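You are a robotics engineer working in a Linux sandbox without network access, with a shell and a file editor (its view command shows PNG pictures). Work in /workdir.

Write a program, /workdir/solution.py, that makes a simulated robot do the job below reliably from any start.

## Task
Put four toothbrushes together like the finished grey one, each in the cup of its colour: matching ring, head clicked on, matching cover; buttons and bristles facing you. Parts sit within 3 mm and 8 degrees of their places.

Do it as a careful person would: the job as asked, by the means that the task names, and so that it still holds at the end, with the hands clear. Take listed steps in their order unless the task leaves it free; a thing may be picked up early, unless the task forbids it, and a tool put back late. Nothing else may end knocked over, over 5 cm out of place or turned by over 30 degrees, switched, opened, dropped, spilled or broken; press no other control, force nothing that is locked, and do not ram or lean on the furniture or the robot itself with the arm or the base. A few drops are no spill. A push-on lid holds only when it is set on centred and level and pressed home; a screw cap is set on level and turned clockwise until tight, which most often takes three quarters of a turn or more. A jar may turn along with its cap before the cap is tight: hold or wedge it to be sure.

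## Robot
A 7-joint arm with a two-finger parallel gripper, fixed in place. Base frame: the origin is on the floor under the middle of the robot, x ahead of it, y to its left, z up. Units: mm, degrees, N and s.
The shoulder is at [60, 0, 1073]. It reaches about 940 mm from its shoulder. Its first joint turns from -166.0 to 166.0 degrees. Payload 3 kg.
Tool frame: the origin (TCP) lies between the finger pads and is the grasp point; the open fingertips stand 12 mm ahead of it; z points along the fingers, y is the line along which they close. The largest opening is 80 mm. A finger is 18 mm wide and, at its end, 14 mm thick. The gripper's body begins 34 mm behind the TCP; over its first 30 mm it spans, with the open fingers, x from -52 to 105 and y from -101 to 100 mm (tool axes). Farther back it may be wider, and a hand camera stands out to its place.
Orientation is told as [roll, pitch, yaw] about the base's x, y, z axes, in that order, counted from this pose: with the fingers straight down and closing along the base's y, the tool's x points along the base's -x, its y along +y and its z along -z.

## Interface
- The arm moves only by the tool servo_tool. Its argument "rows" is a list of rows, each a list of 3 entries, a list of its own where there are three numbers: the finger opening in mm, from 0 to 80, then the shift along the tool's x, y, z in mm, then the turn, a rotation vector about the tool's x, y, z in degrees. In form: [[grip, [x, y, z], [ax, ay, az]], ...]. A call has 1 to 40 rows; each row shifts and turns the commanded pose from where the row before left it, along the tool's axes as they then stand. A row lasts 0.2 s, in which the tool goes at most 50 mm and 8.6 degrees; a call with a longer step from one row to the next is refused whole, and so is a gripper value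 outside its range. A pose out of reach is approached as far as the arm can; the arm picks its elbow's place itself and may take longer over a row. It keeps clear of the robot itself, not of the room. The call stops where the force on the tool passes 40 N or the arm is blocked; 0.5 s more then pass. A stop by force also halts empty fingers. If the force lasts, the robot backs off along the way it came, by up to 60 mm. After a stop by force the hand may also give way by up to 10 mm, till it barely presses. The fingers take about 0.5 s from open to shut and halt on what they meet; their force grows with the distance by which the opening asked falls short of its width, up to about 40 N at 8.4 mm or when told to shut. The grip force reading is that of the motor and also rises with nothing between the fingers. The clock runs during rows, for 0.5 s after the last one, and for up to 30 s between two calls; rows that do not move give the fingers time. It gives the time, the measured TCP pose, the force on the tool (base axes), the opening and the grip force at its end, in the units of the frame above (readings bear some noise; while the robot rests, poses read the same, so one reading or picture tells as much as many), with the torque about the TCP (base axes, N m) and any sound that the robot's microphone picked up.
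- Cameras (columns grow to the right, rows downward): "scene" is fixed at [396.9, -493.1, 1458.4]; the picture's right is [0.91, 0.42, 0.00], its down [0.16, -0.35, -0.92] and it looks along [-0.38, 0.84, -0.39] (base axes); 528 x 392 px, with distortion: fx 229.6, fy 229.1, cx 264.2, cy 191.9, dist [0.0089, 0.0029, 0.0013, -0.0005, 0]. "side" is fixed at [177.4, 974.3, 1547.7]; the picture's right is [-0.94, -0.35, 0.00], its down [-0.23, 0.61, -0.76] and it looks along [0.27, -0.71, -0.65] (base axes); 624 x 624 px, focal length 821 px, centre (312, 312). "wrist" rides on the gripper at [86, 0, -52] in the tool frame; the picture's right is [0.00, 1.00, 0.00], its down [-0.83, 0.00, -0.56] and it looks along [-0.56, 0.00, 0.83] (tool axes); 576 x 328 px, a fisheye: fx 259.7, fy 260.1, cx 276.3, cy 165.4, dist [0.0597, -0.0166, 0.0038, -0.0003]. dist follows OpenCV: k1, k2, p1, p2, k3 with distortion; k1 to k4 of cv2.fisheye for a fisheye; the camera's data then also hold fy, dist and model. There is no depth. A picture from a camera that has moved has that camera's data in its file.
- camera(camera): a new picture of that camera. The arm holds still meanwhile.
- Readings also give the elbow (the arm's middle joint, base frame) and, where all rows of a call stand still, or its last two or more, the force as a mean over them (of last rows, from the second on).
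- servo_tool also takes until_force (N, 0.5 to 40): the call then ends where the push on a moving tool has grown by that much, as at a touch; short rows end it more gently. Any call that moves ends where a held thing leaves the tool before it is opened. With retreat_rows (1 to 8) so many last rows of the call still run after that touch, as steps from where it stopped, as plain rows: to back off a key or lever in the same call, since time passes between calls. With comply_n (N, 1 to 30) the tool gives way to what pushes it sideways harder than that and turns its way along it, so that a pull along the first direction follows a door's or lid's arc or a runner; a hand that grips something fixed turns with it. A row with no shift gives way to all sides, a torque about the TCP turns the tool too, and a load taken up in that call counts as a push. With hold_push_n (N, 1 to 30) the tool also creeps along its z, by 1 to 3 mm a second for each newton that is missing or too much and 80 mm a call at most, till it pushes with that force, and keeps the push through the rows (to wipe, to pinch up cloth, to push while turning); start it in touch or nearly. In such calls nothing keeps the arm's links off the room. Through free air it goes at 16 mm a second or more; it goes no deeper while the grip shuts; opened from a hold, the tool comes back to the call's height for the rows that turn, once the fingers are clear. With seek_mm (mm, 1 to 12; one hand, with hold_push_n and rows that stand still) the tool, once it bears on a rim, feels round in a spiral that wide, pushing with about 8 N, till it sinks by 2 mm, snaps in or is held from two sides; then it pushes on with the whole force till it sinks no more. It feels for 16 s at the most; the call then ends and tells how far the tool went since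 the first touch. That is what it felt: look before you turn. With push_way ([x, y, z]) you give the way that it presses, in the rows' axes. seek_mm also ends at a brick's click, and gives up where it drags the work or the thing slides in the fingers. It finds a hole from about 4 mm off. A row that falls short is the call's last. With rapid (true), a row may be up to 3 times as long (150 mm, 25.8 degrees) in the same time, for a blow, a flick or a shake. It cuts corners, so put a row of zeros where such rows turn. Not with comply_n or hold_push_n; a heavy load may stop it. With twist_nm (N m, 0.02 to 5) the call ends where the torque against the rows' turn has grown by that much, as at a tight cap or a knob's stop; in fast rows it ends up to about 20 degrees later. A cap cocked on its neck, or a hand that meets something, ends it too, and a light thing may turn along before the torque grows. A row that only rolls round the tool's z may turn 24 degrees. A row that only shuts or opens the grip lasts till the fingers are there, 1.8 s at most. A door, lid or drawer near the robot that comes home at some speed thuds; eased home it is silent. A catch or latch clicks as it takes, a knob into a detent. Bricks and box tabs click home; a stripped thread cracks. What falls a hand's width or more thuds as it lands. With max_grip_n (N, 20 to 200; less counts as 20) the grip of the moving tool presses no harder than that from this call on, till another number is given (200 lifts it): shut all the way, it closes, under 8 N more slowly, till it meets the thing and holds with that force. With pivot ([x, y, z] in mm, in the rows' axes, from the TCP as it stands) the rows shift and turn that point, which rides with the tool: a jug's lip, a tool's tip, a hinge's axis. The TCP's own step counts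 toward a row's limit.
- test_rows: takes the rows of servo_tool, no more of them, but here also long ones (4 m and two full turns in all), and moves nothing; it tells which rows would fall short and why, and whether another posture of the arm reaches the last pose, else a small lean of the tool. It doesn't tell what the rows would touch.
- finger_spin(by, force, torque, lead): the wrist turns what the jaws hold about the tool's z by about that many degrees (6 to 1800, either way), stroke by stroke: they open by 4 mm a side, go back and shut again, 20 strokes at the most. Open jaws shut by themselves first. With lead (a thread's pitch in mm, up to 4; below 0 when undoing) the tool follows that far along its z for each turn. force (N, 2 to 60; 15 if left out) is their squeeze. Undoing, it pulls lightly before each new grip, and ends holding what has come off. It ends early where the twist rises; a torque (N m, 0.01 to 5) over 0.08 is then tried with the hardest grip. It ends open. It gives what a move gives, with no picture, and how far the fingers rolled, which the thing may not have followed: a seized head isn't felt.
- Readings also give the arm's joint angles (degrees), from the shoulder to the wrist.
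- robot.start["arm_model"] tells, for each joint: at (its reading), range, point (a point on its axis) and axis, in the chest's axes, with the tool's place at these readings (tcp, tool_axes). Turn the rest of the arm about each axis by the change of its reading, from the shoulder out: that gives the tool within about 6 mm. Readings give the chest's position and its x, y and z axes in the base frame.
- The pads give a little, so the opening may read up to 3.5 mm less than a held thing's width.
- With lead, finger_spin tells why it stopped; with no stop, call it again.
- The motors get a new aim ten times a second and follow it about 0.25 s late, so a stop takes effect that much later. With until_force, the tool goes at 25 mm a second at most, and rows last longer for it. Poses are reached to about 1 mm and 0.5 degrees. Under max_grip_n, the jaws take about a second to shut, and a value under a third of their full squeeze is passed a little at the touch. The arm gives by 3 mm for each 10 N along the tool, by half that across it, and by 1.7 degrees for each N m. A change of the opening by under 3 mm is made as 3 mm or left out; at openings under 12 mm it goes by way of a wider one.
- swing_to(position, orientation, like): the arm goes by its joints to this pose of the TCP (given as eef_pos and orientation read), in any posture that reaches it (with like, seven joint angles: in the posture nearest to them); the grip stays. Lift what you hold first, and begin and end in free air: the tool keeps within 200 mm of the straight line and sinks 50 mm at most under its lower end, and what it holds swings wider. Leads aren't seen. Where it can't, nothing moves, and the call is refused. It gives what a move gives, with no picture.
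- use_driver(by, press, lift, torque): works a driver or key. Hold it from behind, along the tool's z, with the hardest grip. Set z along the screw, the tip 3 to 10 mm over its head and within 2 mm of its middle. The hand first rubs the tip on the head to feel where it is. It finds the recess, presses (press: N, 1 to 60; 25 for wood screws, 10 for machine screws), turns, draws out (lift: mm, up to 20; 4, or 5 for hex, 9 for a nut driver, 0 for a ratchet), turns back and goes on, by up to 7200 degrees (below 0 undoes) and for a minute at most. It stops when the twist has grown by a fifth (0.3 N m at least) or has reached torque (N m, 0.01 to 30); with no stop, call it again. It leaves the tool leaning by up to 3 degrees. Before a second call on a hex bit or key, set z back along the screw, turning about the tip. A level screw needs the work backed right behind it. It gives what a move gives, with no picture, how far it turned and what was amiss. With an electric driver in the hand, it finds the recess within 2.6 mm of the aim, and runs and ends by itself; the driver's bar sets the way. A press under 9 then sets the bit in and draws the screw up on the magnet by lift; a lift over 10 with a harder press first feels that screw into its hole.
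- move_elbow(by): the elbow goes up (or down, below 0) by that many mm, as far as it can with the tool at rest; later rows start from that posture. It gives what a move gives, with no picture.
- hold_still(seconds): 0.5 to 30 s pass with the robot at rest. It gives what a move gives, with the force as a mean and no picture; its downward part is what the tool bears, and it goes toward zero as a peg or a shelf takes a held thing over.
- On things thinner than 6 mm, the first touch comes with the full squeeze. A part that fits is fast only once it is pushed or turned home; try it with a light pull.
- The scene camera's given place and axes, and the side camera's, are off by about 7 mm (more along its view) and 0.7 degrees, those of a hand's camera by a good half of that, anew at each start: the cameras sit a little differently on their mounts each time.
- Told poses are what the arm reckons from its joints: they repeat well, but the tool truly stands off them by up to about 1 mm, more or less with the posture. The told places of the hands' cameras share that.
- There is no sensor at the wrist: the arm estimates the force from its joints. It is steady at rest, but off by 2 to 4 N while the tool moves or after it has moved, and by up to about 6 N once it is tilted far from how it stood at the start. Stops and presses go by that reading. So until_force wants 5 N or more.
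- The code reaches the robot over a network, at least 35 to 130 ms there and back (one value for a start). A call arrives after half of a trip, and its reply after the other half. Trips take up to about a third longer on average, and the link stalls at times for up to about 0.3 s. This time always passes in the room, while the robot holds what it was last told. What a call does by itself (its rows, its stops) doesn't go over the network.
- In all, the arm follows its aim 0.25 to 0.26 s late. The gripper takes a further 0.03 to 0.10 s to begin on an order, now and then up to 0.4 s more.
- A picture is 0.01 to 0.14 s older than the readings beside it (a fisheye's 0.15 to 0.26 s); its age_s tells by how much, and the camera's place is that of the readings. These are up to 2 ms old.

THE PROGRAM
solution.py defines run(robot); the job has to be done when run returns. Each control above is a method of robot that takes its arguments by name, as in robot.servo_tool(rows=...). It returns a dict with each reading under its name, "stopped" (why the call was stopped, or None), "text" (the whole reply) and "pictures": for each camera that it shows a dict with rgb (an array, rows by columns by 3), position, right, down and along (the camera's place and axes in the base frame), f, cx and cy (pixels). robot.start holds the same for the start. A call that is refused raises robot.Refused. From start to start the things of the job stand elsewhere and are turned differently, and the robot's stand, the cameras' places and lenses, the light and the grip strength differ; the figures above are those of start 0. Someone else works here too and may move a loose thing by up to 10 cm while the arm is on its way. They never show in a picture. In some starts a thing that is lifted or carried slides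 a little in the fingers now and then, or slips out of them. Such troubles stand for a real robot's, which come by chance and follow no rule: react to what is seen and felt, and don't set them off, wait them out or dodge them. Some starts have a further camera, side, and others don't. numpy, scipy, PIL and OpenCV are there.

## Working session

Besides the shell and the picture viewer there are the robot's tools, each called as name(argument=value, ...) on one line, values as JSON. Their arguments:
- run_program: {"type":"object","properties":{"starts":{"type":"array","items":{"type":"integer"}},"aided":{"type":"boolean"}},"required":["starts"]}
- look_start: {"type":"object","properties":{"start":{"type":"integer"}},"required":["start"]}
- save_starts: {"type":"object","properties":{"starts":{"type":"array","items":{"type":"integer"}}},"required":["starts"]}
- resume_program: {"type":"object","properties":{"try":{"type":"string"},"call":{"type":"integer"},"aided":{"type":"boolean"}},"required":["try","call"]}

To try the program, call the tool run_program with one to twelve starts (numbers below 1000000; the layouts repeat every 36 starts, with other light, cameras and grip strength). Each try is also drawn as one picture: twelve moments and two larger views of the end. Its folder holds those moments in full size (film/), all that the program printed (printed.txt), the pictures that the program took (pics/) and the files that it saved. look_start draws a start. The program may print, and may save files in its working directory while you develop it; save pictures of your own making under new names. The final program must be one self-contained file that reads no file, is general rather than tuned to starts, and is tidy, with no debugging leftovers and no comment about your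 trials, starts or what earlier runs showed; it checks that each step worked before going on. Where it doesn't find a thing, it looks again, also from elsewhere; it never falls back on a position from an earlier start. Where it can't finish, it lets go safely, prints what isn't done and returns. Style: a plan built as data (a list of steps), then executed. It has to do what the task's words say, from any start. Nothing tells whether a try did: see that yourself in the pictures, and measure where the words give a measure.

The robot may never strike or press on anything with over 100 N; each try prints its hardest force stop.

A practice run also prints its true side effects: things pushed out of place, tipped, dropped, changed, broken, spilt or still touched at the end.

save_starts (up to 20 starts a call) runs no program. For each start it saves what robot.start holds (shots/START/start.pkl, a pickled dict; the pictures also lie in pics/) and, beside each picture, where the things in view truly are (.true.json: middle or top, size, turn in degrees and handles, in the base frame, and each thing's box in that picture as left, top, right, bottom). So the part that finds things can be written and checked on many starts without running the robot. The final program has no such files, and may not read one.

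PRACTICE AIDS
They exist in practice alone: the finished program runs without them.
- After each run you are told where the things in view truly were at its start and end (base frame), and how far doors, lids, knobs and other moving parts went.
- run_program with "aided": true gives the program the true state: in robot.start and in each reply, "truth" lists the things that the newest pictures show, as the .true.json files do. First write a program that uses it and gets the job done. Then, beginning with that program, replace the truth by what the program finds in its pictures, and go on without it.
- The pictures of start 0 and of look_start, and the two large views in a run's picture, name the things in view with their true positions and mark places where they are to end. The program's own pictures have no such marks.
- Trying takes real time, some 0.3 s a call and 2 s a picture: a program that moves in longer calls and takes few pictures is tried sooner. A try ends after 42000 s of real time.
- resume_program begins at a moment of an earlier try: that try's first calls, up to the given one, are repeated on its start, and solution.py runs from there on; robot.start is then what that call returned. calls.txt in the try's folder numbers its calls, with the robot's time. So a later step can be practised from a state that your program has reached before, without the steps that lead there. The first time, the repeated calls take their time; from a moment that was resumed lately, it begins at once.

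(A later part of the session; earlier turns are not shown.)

run_program(starts=[3063,3064,3065,3066,3067,3068,3069,3070,3071,3072,3073,3074])

```text
start 3063: the program ran to its end; ended at 780 s after 416 calls; force stops 0; side effects: none; picture: runs/056_start3063/film.png
truly, at the start (base frame, mm): toothbrush handle middle [484.0, 508.0, 950.0], turned -45.0 degrees; marker ring middle [401.0, 421.0, 872.0], turned -150.0 degrees; bristle cover middle [306.0, 385.0, 874.0], turned 72.0 degrees; toothbrush handle middle [444.0, 547.0, 950.0], turned -45.0 degrees; marker ring middle [652.0, 371.0, 864.0], turned 60.0 degrees; bristle cover middle [407.0, 307.0, 874.0], turned -110.0 degrees; toothbrush handle middle [404.0, 587.0, 950.0], turned -45.0 degrees; marker ring middle [526.0, 211.0, 864.0], turned 101.0 degrees; bristle cover middle [349.0, 350.0, 874.0], turned -98.0 degrees; toothbrush handle middle [523.0, 468.0, 950.0], turned -45.0 degrees; marker ring middle [258.0, 500.0, 864.0], turned -176.0 degrees; bristle cover middle [292.0, 454.0, 882.0], turned 160.0 degrees; brush head middle [366.0, 548.0, 910.0], turned -45.0 degrees; brush head middle [405.0, 509.0, 910.0], turned -45.0 degrees; brush head middle [445.0, 469.0, 910.0], turned -45.0 degrees; brush head middle [485.0, 430.0, 910.0], turned -45.0 degrees
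truly, at the end (base frame, mm): toothbrush handle middle [527.0, 350.0, 958.0], turned -45.0 degrees; marker ring middle [527.0, 350.0, 1015.0], turned -120.0 degrees; bristle cover middle [524.0, 347.0, 1092.0], turned 136.0 degrees; toothbrush handle middle [562.0, 314.0, 958.0], turned -44.0 degrees; marker ring middle [561.0, 315.0, 1015.0], turned -12.0 degrees; bristle cover middle [558.0, 311.0, 1092.0], turned -46.0 degrees; toothbrush handle middle [597.0, 280.0, 958.0], turned -45.0 degrees; marker ring middle [598.0, 279.0, 1015.0], turned 112.0 degrees; bristle cover middle [594.0, 277.0, 1092.0], turned -45.0 degrees; toothbrush handle middle [632.0, 244.0, 958.0], turned -45.0 degrees; marker ring middle [632.0, 245.0, 1015.0], turned 139.0 degrees; bristle cover middle [629.0, 242.0, 1092.0], turned 135.0 degrees; brush head middle [525.0, 349.0, 1062.0], turned -45.0 degrees; brush head middle [560.0, 312.0, 1062.0], turned -45.0 degrees; brush head middle [596.0, 278.0, 1062.0], turned -45.0 degrees; brush head middle [631.0, 242.0, 1062.0], turned -45.0 degrees
Setback in fit on pink ring - it is not where it was

start 3064: the program ran to its end; ended at 741 s after 390 calls; force stops 0; side effects: none; picture: runs/056_start3064/film.png
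truly, at the start (base frame, mm): toothbrush handle middle [441.0, 543.0, 950.0], turned -45.0 degrees; marker ring middle [468.0, 245.0, 864.0], turned 11.0 degrees; bristle cover middle [303.0, 398.0, 874.0], turned 153.0 degrees; toothbrush handle middle [401.0, 583.0, 950.0], turned -45.0 degrees; marker ring middle [394.0, 324.0, 864.0], turned -79.0 degrees; bristle cover middle [580.0, 425.0, 874.0], turned 136.0 degrees; toothbrush handle middle [362.0, 622.0, 950.0], turned -45.0 degrees; marker ring middle [320.0, 471.0, 872.0], turned -92.0 degrees; bristle cover middle [440.0, 309.0, 874.0], turned 103.0 degrees; toothbrush handle middle [480.0, 503.0, 950.0], turned -45.0 degrees; marker ring middle [223.0, 491.0, 864.0], turned 161.0 degrees; bristle cover middle [290.0, 629.0, 869.0], turned -155.0 degrees; brush head middle [323.0, 584.0, 910.0], turned -45.0 degrees; brush head middle [363.0, 544.0, 910.0], turned -45.0 degrees; brush head middle [402.0, 504.0, 910.0], turned -45.0 degrees; brush head middle [441.0, 465.0, 910.0], turned -45.0 degrees
truly, at the end (base frame, mm): toothbrush handle middle [491.0, 385.0, 958.0], turned -44.0 degrees; marker ring middle [491.0, 385.0, 1015.0], turned 42.0 degrees; bristle cover middle [488.0, 382.0, 1092.0], turned 135.0 degrees; toothbrush handle middle [527.0, 350.0, 958.0], turned -45.0 degrees; marker ring middle [527.0, 350.0, 1015.0], turned 27.0 degrees; bristle cover middle [524.0, 347.0, 1092.0], turned -45.0 degrees; toothbrush handle middle [561.0, 314.0, 958.0], turned -42.0 degrees; marker ring middle [561.0, 315.0, 1015.0], turned -69.0 degrees; bristle cover middle [558.0, 311.0, 1092.0], turned 135.0 degrees; toothbrush handle middle [598.0, 279.0, 958.0], turned -45.0 degrees; marker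 ring middle [597.0, 279.0, 1015.0], turned -168.0 degrees; bristle cover middle [595.0, 276.0, 1092.0], turned 135.0 degrees; brush head middle [489.0, 383.0, 1062.0], turned -45.0 degrees; brush head middle [525.0, 348.0, 1062.0], turned -45.0 degrees; brush head middle [560.0, 313.0, 1062.0], turned -45.0 degrees; brush head middle [596.0, 277.0, 1062.0], turned -45.0 degrees

start 3065: the program ran to its end; ended at 719 s after 365 calls; force stops 0; side effects: none; picture: runs/056_start3065/film.png
truly, at the start (base frame, mm): toothbrush handle middle [552.0, 440.0, 950.0], turned -43.0 degrees; marker ring middle [462.0, 400.0, 872.0], turned 12.0 degrees; bristle cover middle [401.0, 443.0, 882.0], turned 32.0 degrees; toothbrush handle middle [511.0, 479.0, 950.0], turned -43.0 degrees; marker ring middle [397.0, 388.0, 872.0], turned -25.0 degrees; bristle cover middle [357.0, 330.0, 874.0], turned -66.0 degrees; toothbrush handle middle [470.0, 517.0, 950.0], turned -43.0 degrees; marker ring middle [519.0, 239.0, 864.0], turned -75.0 degrees; bristle cover middle [433.0, 351.0, 882.0], turned -33.0 degrees; toothbrush handle middle [593.0, 402.0, 950.0], turned -43.0 degrees; marker ring middle [562.0, 189.0, 864.0], turned 180.0 degrees; bristle cover middle [674.0, 328.0, 874.0], turned 169.0 degrees; brush head middle [433.0, 477.0, 910.0], turned -43.0 degrees; brush head middle [474.0, 439.0, 910.0], turned -43.0 degrees; brush head middle [515.0, 401.0, 910.0], turned -43.0 degrees; brush head middle [556.0, 362.0, 910.0], turned -43.0 degrees
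truly, at the end (base frame, mm): toothbrush handle middle [597.0, 280.0, 958.0], turned -45.0 degrees; marker ring middle [597.0, 280.0, 1015.0], turned -112.0 degrees; bristle cover middle [594.0, 276.0, 1092.0], turned 137.0 degrees; toothbrush handle middle [633.0, 245.0, 958.0], turned -46.0 degrees; marker ring middle [634.0, 245.0, 1015.0], turned -101.0 degrees; bristle cover middle [630.0, 241.0, 1092.0], turned -44.0 degrees; toothbrush handle middle [668.0, 209.0, 958.0], turned -45.0 degrees; marker ring middle [668.0, 209.0, 1015.0], turned -63.0 degrees; bristle cover middle [665.0, 206.0, 1092.0], turned 135.0 degrees; toothbrush handle middle [704.0, 174.0, 958.0], turned -45.0 degrees; marker ring middle [704.0, 173.0, 1015.0], turned -135.0 degrees; bristle cover middle [701.0, 171.0, 1092.0], turned 133.0 degrees; brush head middle [595.0, 278.0, 1062.0], turned -45.0 degrees; brush head middle [631.0, 243.0, 1062.0], turned -45.0 degrees; brush head middle [666.0, 207.0, 1062.0], turned -46.0 degrees; brush head middle [702.0, 172.0, 1062.0], turned -45.0 degrees

start 3066: the program ran to its end; ended at 881 s after 446 calls; force stops 0; side effects: none; picture: runs/056_start3066/film.png
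truly, at the start (base frame, mm): toothbrush handle middle [609.0, 506.0, 950.0], turned -45.0 degrees; marker ring middle [445.0, 385.0, 864.0], turned -85.0 degrees; bristle cover middle [605.0, 312.0, 874.0], turned 148.0 degrees; toothbrush handle middle [569.0, 545.0, 950.0], turned -45.0 degrees; marker ring middle [716.0, 417.0, 864.0], turned 54.0 degrees; bristle cover middle [461.0, 441.0, 882.0], turned -14.0 degrees; toothbrush handle middle [529.0, 585.0, 950.0], turned -45.0 degrees; marker ring middle [582.0, 273.0, 864.0], turned 66.0 degrees; bristle cover middle [653.0, 221.0, 874.0], turned 138.0 degrees; toothbrush handle middle [648.0, 466.0, 950.0], turned -45.0 degrees; marker ring middle [498.0, 350.0, 864.0], turned -2.0 degrees; bristle cover middle [394.0, 455.0, 874.0], turned -65.0 degrees; brush head middle [491.0, 546.0, 910.0], turned -45.0 degrees; brush head middle [530.0, 507.0, 910.0], turned -45.0 degrees; brush head middle [570.0, 467.0, 910.0], turned -45.0 degrees; brush head middle [610.0, 428.0, 910.0], turned -45.0 degrees
truly, at the end (base frame, mm): toothbrush handle middle [668.0, 351.0, 958.0], turned -49.0 degrees; marker ring middle [669.0, 352.0, 1015.0], turned -32.0 degrees; bristle cover middle [665.0, 348.0, 1092.0], turned 135.0 degrees; toothbrush handle middle [703.0, 316.0, 958.0], turned -45.0 degrees; marker ring middle [703.0, 315.0, 1015.0], turned -68.0 degrees; bristle cover middle [699.0, 313.0, 1092.0], turned 135.0 degrees; toothbrush handle middle [738.0, 279.0, 958.0], turned -46.0 degrees; marker ring middle [739.0, 279.0, 1015.0], turned 28.0 degrees; bristle cover middle [735.0, 276.0, 1092.0], turned 135.0 degrees; toothbrush handle middle [774.0, 244.0, 958.0], turned -45.0 degrees; marker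 ring middle [774.0, 244.0, 1015.0], turned -43.0 degrees; bristle cover middle [771.0, 241.0, 1092.0], turned 136.0 degrees; brush head middle [666.0, 349.0, 1062.0], turned -45.0 degrees; brush head middle [701.0, 314.0, 1062.0], turned -45.0 degrees; brush head middle [736.0, 277.0, 1062.0], turned -45.0 degrees; brush head middle [772.0, 242.0, 1062.0], turned -45.0 degrees
Setback in fit on teal handle - it slid in the fingers
Setback in fit on teal handle - it slid in the fingers

start 3067: the program ran to its end; ended at 684 s after 359 calls; force stops 0; side effects: none; picture: runs/056_start3067/film.png
truly, at the start (base frame, mm): toothbrush handle middle [502.0, 627.0, 950.0], turned -42.0 degrees; marker ring middle [298.0, 539.0, 864.0], turned 84.0 degrees; bristle cover middle [404.0, 436.0, 874.0], turned -38.0 degrees; toothbrush handle middle [460.0, 664.0, 950.0], turned -42.0 degrees; marker ring middle [486.0, 419.0, 864.0], turned 4.0 degrees; bristle cover middle [428.0, 473.0, 882.0], turned 136.0 degrees; toothbrush handle middle [418.0, 702.0, 950.0], turned -42.0 degrees; marker ring middle [455.0, 377.0, 864.0], turned 105.0 degrees; bristle cover middle [370.0, 459.0, 874.0], turned 51.0 degrees; toothbrush handle middle [543.0, 590.0, 950.0], turned -42.0 degrees; marker ring middle [325.0, 507.0, 864.0], turned 115.0 degrees; bristle cover middle [595.0, 545.0, 874.0], turned 12.0 degrees; brush head middle [382.0, 661.0, 910.0], turned -42.0 degrees; brush head middle [424.0, 624.0, 910.0], turned -42.0 degrees; brush head middle [465.0, 586.0, 910.0], turned -42.0 degrees; brush head middle [507.0, 549.0, 910.0], turned -42.0 degrees
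truly, at the end (base frame, mm): toothbrush handle middle [562.0, 456.0, 958.0], turned -45.0 degrees; marker ring middle [562.0, 456.0, 1015.0], turned 128.0 degrees; bristle cover middle [559.0, 453.0, 1092.0], turned -45.0 degrees; toothbrush handle middle [597.0, 421.0, 958.0], turned -45.0 degrees; marker ring middle [598.0, 420.0, 1015.0], turned 92.0 degrees; bristle cover middle [595.0, 418.0, 1092.0], turned 135.0 degrees; toothbrush handle middle [633.0, 385.0, 958.0], turned -46.0 degrees; marker ring middle [632.0, 385.0, 1015.0], turned 129.0 degrees; bristle cover middle [629.0, 383.0, 1092.0], turned -45.0 degrees; toothbrush handle middle [668.0, 350.0, 958.0], turned -45.0 degrees; marker ring middle [667.0, 350.0, 1015.0], turned 21.0 degrees; bristle cover middle [665.0, 347.0, 1092.0], turned 135.0 degrees; brush head middle [560.0, 454.0, 1062.0], turned -45.0 degrees; brush head middle [596.0, 419.0, 1062.0], turned -45.0 degrees; brush head middle [631.0, 384.0, 1062.0], turned -45.0 degrees; brush head middle [666.0, 348.0, 1062.0], turned -45.0 degrees

start 3068: the program ran to its end; ended at 806 s after 402 calls; force stops 0; side effects: none; picture: runs/056_start3068/film.png
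truly, at the start (base frame, mm): toothbrush handle middle [467.0, 576.0, 950.0], turned -45.0 degrees; marker ring middle [259.0, 561.0, 872.0], turned -87.0 degrees; bristle cover middle [337.0, 549.0, 882.0], turned -102.0 degrees; toothbrush handle middle [428.0, 616.0, 950.0], turned -45.0 degrees; marker ring middle [472.0, 312.0, 864.0], turned 103.0 degrees; bristle cover middle [597.0, 505.0, 874.0], turned 21.0 degrees; toothbrush handle middle [388.0, 655.0, 950.0], turned -45.0 degrees; marker ring middle [330.0, 491.0, 872.0], turned 118.0 degrees; bristle cover middle [479.0, 450.0, 869.0], turned -4.0 degrees; toothbrush handle middle [507.0, 537.0, 950.0], turned -45.0 degrees; marker ring middle [453.0, 357.0, 864.0], turned -149.0 degrees; bristle cover middle [303.0, 626.0, 874.0], turned 140.0 degrees; brush head middle [350.0, 617.0, 910.0], turned -45.0 degrees; brush head middle [389.0, 577.0, 910.0], turned -45.0 degrees; brush head middle [429.0, 538.0, 910.0], turned -45.0 degrees; brush head middle [468.0, 498.0, 910.0], turned -45.0 degrees
truly, at the end (base frame, mm): toothbrush handle middle [527.0, 421.0, 958.0], turned -45.0 degrees; marker ring middle [527.0, 422.0, 1015.0], turned -87.0 degrees; bristle cover middle [525.0, 418.0, 1092.0], turned -45.0 degrees; toothbrush handle middle [562.0, 385.0, 958.0], turned -45.0 degrees; marker ring middle [562.0, 386.0, 1015.0], turned 134.0 degrees; bristle cover middle [560.0, 382.0, 1092.0], turned 135.0 degrees; toothbrush handle middle [597.0, 350.0, 958.0], turned -45.0 degrees; marker ring middle [597.0, 349.0, 1015.0], turned 115.0 degrees; bristle cover middle [594.0, 347.0, 1092.0], turned -45.0 degrees; toothbrush handle middle [633.0, 314.0, 958.0], turned -45.0 degrees;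 marker ring middle [633.0, 315.0, 1015.0], turned 136.0 degrees; bristle cover middle [630.0, 311.0, 1092.0], turned 135.0 degrees; brush head middle [525.0, 419.0, 1062.0], turned -45.0 degrees; brush head middle [561.0, 384.0, 1062.0], turned -45.0 degrees; brush head middle [595.0, 348.0, 1062.0], turned -45.0 degrees; brush head middle [631.0, 312.0, 1062.0], turned -45.0 degrees

start 3069: the program ran to its end; ended at 731 s after 371 calls; force stops 0; side effects: none; picture: runs/056_start3069/film.png
truly, at the start (base frame, mm): toothbrush handle middle [432.0, 541.0, 950.0], turned -45.0 degrees; marker ring middle [495.0, 468.0, 864.0], turned 142.0 degrees; bristle cover middle [246.0, 570.0, 874.0], turned -64.0 degrees; toothbrush handle middle [392.0, 581.0, 950.0], turned -45.0 degrees; marker ring middle [403.0, 433.0, 872.0], turned -73.0 degrees; bristle cover middle [465.0, 281.0, 874.0], turned 109.0 degrees; toothbrush handle middle [353.0, 620.0, 950.0], turned -45.0 degrees; marker ring middle [296.0, 399.0, 864.0], turned 3.0 degrees; bristle cover middle [567.0, 412.0, 874.0], turned 116.0 degrees; toothbrush handle middle [472.0, 501.0, 950.0], turned -45.0 degrees; marker ring middle [240.0, 446.0, 864.0], turned 17.0 degrees; bristle cover middle [416.0, 305.0, 874.0], turned 116.0 degrees; brush head middle [314.0, 582.0, 910.0], turned -45.0 degrees; brush head middle [354.0, 542.0, 910.0], turned -45.0 degrees; brush head middle [394.0, 502.0, 910.0], turned -45.0 degrees; brush head middle [433.0, 463.0, 910.0], turned -45.0 degrees
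truly, at the end (base frame, mm): toothbrush handle middle [491.0, 386.0, 958.0], turned -45.0 degrees; marker ring middle [492.0, 386.0, 1015.0], turned 8.0 degrees; bristle cover middle [488.0, 382.0, 1092.0], turned -45.0 degrees; toothbrush handle middle [526.0, 350.0, 958.0], turned -46.0 degrees; marker ring middle [526.0, 349.0, 1015.0], turned 46.0 degrees; bristle cover middle [524.0, 346.0, 1092.0], turned 135.0 degrees; toothbrush handle middle [562.0, 314.0, 958.0], turned -45.0 degrees; marker ring middle [562.0, 314.0, 1015.0], turned 48.0 degrees; bristle cover middle [559.0, 311.0, 1092.0], turned 135.0 degrees; toothbrush handle middle [598.0, 279.0, 958.0], turned -45.0 degrees; marker ring middle [598.0, 279.0, 1015.0], turned 58.0 degrees; bristle cover middle [595.0, 275.0, 1092.0], turned 135.0 degrees; brush head middle [489.0, 384.0, 1062.0], turned -45.0 degrees; brush head middle [524.0, 348.0, 1062.0], turned -45.0 degrees; brush head middle [560.0, 313.0, 1062.0], turned -45.0 degrees; brush head middle [596.0, 277.0, 1062.0], turned -45.0 degrees

start 3070: the program ran to its end; ended at 715 s after 361 calls; force stops 2, the hardest at 40 N; side effects: none; picture: runs/056_start3070/film.png
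truly, at the start (base frame, mm): toothbrush handle middle [503.0, 541.0, 950.0], turned -45.0 degrees; marker ring middle [680.0, 405.0, 864.0], turned 20.0 degrees; bristle cover middle [399.0, 436.0, 882.0], turned 134.0 degrees; toothbrush handle middle [463.0, 581.0, 950.0], turned -45.0 degrees; marker ring middle [426.0, 325.0, 864.0], turned 30.0 degrees; bristle cover middle [359.0, 526.0, 882.0], turned 50.0 degrees; toothbrush handle middle [423.0, 620.0, 950.0], turned -45.0 degrees; marker ring middle [456.0, 438.0, 872.0], turned -165.0 degrees; bristle cover middle [495.0, 422.0, 882.0], turned 30.0 degrees; toothbrush handle middle [542.0, 502.0, 950.0], turned -45.0 degrees; marker ring middle [268.0, 496.0, 864.0], turned 117.0 degrees; bristle cover middle [483.0, 320.0, 874.0], turned 41.0 degrees; brush head middle [385.0, 582.0, 910.0], turned -45.0 degrees; brush head middle [424.0, 542.0, 910.0], turned -45.0 degrees; brush head middle [464.0, 503.0, 910.0], turned -45.0 degrees; brush head middle [504.0, 463.0, 910.0], turned -45.0 degrees
truly, at the end (base frame, mm): toothbrush handle middle [562.0, 385.0, 958.0], turned -45.0 degrees; marker ring middle [562.0, 385.0, 1015.0], turned 49.0 degrees; bristle cover middle [559.0, 382.0, 1092.0], turned 136.0 degrees; toothbrush handle middle [597.0, 350.0, 958.0], turned -45.0 degrees; marker ring middle [597.0, 351.0, 1015.0], turned 88.0 degrees; bristle cover middle [593.0, 348.0, 1092.0], turned 134.0 degrees; toothbrush handle middle [633.0, 315.0, 958.0], turned -45.0 degrees; marker ring middle [633.0, 316.0, 1015.0], turned 134.0 degrees; bristle cover middle [629.0, 313.0, 1092.0], turned -45.0 degrees; toothbrush handle middle [668.0, 280.0, 958.0], turned -45.0 degrees; marker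 ring middle [668.0, 280.0, 1015.0], turned 147.0 degrees; bristle cover middle [664.0, 277.0, 1092.0], turned 135.0 degrees; brush head middle [560.0, 384.0, 1062.0], turned -45.0 degrees; brush head middle [595.0, 349.0, 1062.0], turned -44.0 degrees; brush head middle [631.0, 314.0, 1062.0], turned -45.0 degrees; brush head middle [666.0, 278.0, 1062.0], turned -45.0 degrees

start 3071: the program ran to its end; ended at 841 s after 446 calls; force stops 0; side effects: none; picture: runs/056_start3071/film.png
truly, at the start (base frame, mm): toothbrush handle middle [467.0, 506.0, 950.0], turned -45.0 degrees; marker ring middle [361.0, 477.0, 872.0], turned 161.0 degrees; bristle cover middle [347.0, 357.0, 878.0], turned -84.0 degrees; toothbrush handle middle [428.0, 545.0, 950.0], turned -45.0 degrees; marker ring middle [317.0, 402.0, 869.0], turned -26.0 degrees; bristle cover middle [316.0, 513.0, 882.0], turned -45.0 degrees; toothbrush handle middle [388.0, 585.0, 950.0], turned -45.0 degrees; marker ring middle [455.0, 238.0, 864.0], turned 85.0 degrees; bristle cover middle [431.0, 319.0, 870.0], turned -150.0 degrees; toothbrush handle middle [507.0, 466.0, 950.0], turned -45.0 degrees; marker ring middle [407.0, 423.0, 872.0], turned -108.0 degrees; bristle cover middle [570.0, 422.0, 874.0], turned -15.0 degrees; brush head middle [349.0, 546.0, 910.0], turned -45.0 degrees; brush head middle [389.0, 507.0, 910.0], turned -45.0 degrees; brush head middle [429.0, 467.0, 910.0], turned -45.0 degrees; brush head middle [468.0, 428.0, 910.0], turned -45.0 degrees
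truly, at the end (base frame, mm): toothbrush handle middle [526.0, 350.0, 958.0], turned -45.0 degrees; marker ring middle [526.0, 350.0, 1015.0], turned 40.0 degrees; bristle cover middle [523.0, 347.0, 1092.0], turned -45.0 degrees; toothbrush handle middle [562.0, 315.0, 958.0], turned -45.0 degrees; marker ring middle [563.0, 316.0, 1015.0], turned 6.0 degrees; bristle cover middle [559.0, 311.0, 1092.0], turned -45.0 degrees; toothbrush handle middle [597.0, 279.0, 958.0], turned -45.0 degrees; marker ring middle [596.0, 279.0, 1015.0], turned 112.0 degrees; bristle cover middle [594.0, 276.0, 1092.0], turned -45.0 degrees; toothbrush handle middle [633.0, 244.0, 958.0], turned -45.0 degrees; marker ring middle [633.0, 243.0, 1015.0], turned 116.0 degrees; bristle cover middle [631.0, 241.0, 1092.0], turned -45.0 degrees; brush head middle [524.0, 348.0, 1062.0], turned -45.0 degrees; brush head middle [560.0, 313.0, 1062.0], turned -45.0 degrees; brush head middle [595.0, 277.0, 1062.0], turned -45.0 degrees; brush head middle [631.0, 242.0, 1062.0], turned -45.0 degrees

start 3072: the program ran to its end; ended at 705 s after 373 calls; force stops 0; side effects: none; picture: runs/056_start3072/film.png
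truly, at the start (base frame, mm): toothbrush handle middle [432.0, 470.0, 950.0], turned -45.0 degrees; marker ring middle [586.0, 368.0, 864.0], turned 72.0 degrees; bristle cover middle [247.0, 366.0, 874.0], turned -176.0 degrees; toothbrush handle middle [392.0, 510.0, 950.0], turned -45.0 degrees; marker ring middle [462.0, 226.0, 864.0], turned -107.0 degrees; bristle cover middle [397.0, 238.0, 874.0], turned -47.0 degrees; toothbrush handle middle [353.0, 550.0, 950.0], turned -45.0 degrees; marker ring middle [534.0, 382.0, 864.0], turned 38.0 degrees; bristle cover middle [355.0, 407.0, 882.0], turned 19.0 degrees; toothbrush handle middle [471.0, 431.0, 950.0], turned -45.0 degrees; marker ring middle [322.0, 367.0, 872.0], turned 76.0 degrees; bristle cover middle [205.0, 431.0, 874.0], turned 103.0 degrees; brush head middle [314.0, 511.0, 910.0], turned -45.0 degrees; brush head middle [354.0, 471.0, 910.0], turned -45.0 degrees; brush head middle [393.0, 432.0, 910.0], turned -45.0 degrees; brush head middle [433.0, 392.0, 910.0], turned -45.0 degrees
truly, at the end (base frame, mm): toothbrush handle middle [491.0, 314.0, 958.0], turned -45.0 degrees; marker ring middle [492.0, 315.0, 1015.0], turned 71.0 degrees; bristle cover middle [488.0, 311.0, 1092.0], turned -42.0 degrees; toothbrush handle middle [527.0, 280.0, 958.0], turned -45.0 degrees; marker ring middle [527.0, 280.0, 1015.0], turned -76.0 degrees; bristle cover middle [524.0, 276.0, 1092.0], turned -48.0 degrees; toothbrush handle middle [561.0, 244.0, 958.0], turned -45.0 degrees; marker ring middle [562.0, 244.0, 1015.0], turned 82.0 degrees; bristle cover middle [558.0, 241.0, 1092.0], turned -44.0 degrees; toothbrush handle middle [597.0, 209.0, 958.0], turned -45.0 degrees; marker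 ring middle [597.0, 209.0, 1015.0], turned 122.0 degrees; bristle cover middle [594.0, 207.0, 1092.0], turned -43.0 degrees; brush head middle [489.0, 312.0, 1062.0], turned -45.0 degrees; brush head middle [525.0, 278.0, 1062.0], turned -45.0 degrees; brush head middle [560.0, 242.0, 1062.0], turned -44.0 degrees; brush head middle [596.0, 208.0, 1062.0], turned -45.0 degrees

start 3073: the program ran to its end; ended at 753 s after 395 calls; force stops 0; side effects: none; picture: runs/056_start3073/film.png
truly, at the start (base frame, mm): toothbrush handle middle [504.0, 485.0, 950.0], turned -44.0 degrees; marker ring middle [380.0, 377.0, 872.0], turned -179.0 degrees; bristle cover middle [441.0, 333.0, 882.0], turned 27.0 degrees; toothbrush handle middle [463.0, 524.0, 950.0], turned -44.0 degrees; marker ring middle [302.0, 400.0, 864.0], turned 128.0 degrees; bristle cover middle [405.0, 299.0, 874.0], turned -42.0 degrees; toothbrush handle middle [423.0, 562.0, 950.0], turned -44.0 degrees; marker ring middle [545.0, 383.0, 864.0], turned -47.0 degrees; bristle cover middle [468.0, 278.0, 874.0], turned 17.0 degrees; toothbrush handle middle [544.0, 446.0, 950.0], turned -44.0 degrees; marker ring middle [543.0, 222.0, 864.0], turned 156.0 degrees; bristle cover middle [623.0, 365.0, 874.0], turned 129.0 degrees; brush head middle [385.0, 523.0, 910.0], turned -44.0 degrees; brush head middle [426.0, 484.0, 910.0], turned -44.0 degrees; brush head middle [466.0, 445.0, 910.0], turned -44.0 degrees; brush head middle [507.0, 407.0, 910.0], turned -44.0 degrees
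truly, at the end (base frame, mm): toothbrush handle middle [563.0, 315.0, 958.0], turned -45.0 degrees; marker ring middle [562.0, 315.0, 1015.0], turned -172.0 degrees; bristle cover middle [560.0, 311.0, 1092.0], turned 135.0 degrees; toothbrush handle middle [598.0, 279.0, 958.0], turned -45.0 degrees; marker ring middle [598.0, 279.0, 1015.0], turned 82.0 degrees; bristle cover middle [595.0, 276.0, 1092.0], turned -45.0 degrees; toothbrush handle middle [632.0, 244.0, 958.0], turned -45.0 degrees; marker ring middle [632.0, 243.0, 1015.0], turned 165.0 degrees; bristle cover middle [630.0, 240.0, 1092.0], turned 135.0 degrees; toothbrush handle middle [668.0, 209.0, 958.0], turned -45.0 degrees; marker ring middle [668.0, 208.0, 1015.0], turned -161.0 degrees; bristle cover middle [665.0, 206.0, 1092.0], turned -45.0 degrees; brush head middle [561.0, 313.0, 1062.0], turned -45.0 degrees; brush head middle [596.0, 277.0, 1062.0], turned -45.0 degrees; brush head middle [631.0, 242.0, 1062.0], turned -45.0 degrees; brush head middle [667.0, 207.0, 1062.0], turned -45.0 degrees
Setback in set aside yellow ring - the arm fell short (stopped in row 18: the held thing left the tool; the commanded pose is now the measured one)

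start 3074: the program ran to its end; ended at 723 s after 370 calls; force stops 0; side effects: none; picture: runs/056_start3074/film.png
truly, at the start (base frame, mm): toothbrush handle middle [573.0, 541.0, 950.0], turned -45.0 degrees; marker ring middle [387.0, 570.0, 864.0], turned -120.0 degrees; bristle cover middle [720.0, 430.0, 874.0], turned -156.0 degrees; toothbrush handle middle [534.0, 581.0, 950.0], turned -45.0 degrees; marker ring middle [555.0, 317.0, 864.0], turned 157.0 degrees; bristle cover middle [532.0, 444.0, 882.0], turned -65.0 degrees; toothbrush handle middle [494.0, 620.0, 950.0], turned -45.0 degrees; marker ring middle [424.0, 453.0, 872.0], turned -16.0 degrees; bristle cover middle [600.0, 311.0, 874.0], turned 138.0 degrees; toothbrush handle middle [613.0, 502.0, 950.0], turned -45.0 degrees; marker ring middle [323.0, 501.0, 864.0], turned -69.0 degrees; bristle cover middle [782.0, 389.0, 874.0], turned 166.0 degrees; brush head middle [455.0, 582.0, 910.0], turned -45.0 degrees; brush head middle [495.0, 542.0, 910.0], turned -45.0 degrees; brush head middle [535.0, 503.0, 910.0], turned -45.0 degrees; brush head middle [574.0, 463.0, 910.0], turned -45.0 degrees
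truly, at the end (base frame, mm): toothbrush handle middle [633.0, 385.0, 958.0], turned -44.0 degrees; marker ring middle [632.0, 386.0, 1015.0], turned -164.0 degrees; bristle cover middle [630.0, 381.0, 1092.0], turned 135.0 degrees; toothbrush handle middle [668.0, 351.0, 958.0], turned -45.0 degrees; marker ring middle [668.0, 350.0, 1015.0], turned -130.0 degrees; bristle cover middle [665.0, 347.0, 1092.0], turned -47.0 degrees; toothbrush handle middle [703.0, 315.0, 958.0], turned -45.0 degrees; marker ring middle [704.0, 315.0, 1015.0], turned -45.0 degrees; bristle cover middle [700.0, 312.0, 1092.0], turned 135.0 degrees; toothbrush handle middle [738.0, 280.0, 958.0], turned -45.0 degrees; marker ring middle [738.0, 280.0, 1015.0], turned -36.0 degrees; bristle cover middle [735.0, 276.0, 1092.0], turned -46.0 degrees; brush head middle [631.0, 383.0, 1062.0], turned -45.0 degrees; brush head middle [666.0, 349.0, 1062.0], turned -45.0 degrees; brush head middle [702.0, 313.0, 1062.0], turned -45.0 degrees; brush head middle [736.0, 278.0, 1062.0], turned -45.0 degrees
```

```bash
cd /workdir && ls runs/056_start3070 runs/056_start3070/film; grep -n -i "stop" runs/056_start3070/calls.txt | head -20; sed -n 1,12p runs/056_start3070/calls.txt; cat runs/056_start*/printed.txt
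```

```text
runs/056_start3070:
calls.txt
film
film.png
pics
printed.txt
solution.py

runs/056_start3070/film:
00_0s.png
01_28s.png
02_54s.png
03_110s.png
04_146s.png
05_185s.png
06_251s.png
07_312s.png
08_392s.png
09_489s.png
10_607s.png
11_715s.png
1 1.4 s servo_tool
2 3.8 s servo_tool
3 4.0 s camera
4 7.7 s servo_tool
5 7.8 s camera
6 12.6 s servo_tool
7 12.7 s camera
8 14.7 s servo_tool
9 14.9 s camera
10 16.9 s servo_tool
11 17.0 s camera
12 21.6 s servo_tool
Setback in fit on pink ring - it is not where it was
Setback in fit on teal handle - it slid in the fingers
Setback in fit on teal handle - it slid in the fingers
Setback in set aside yellow ring - the arm fell short (stopped in row 18: the held thing left the tool; the commanded pose is now the measured one)
```

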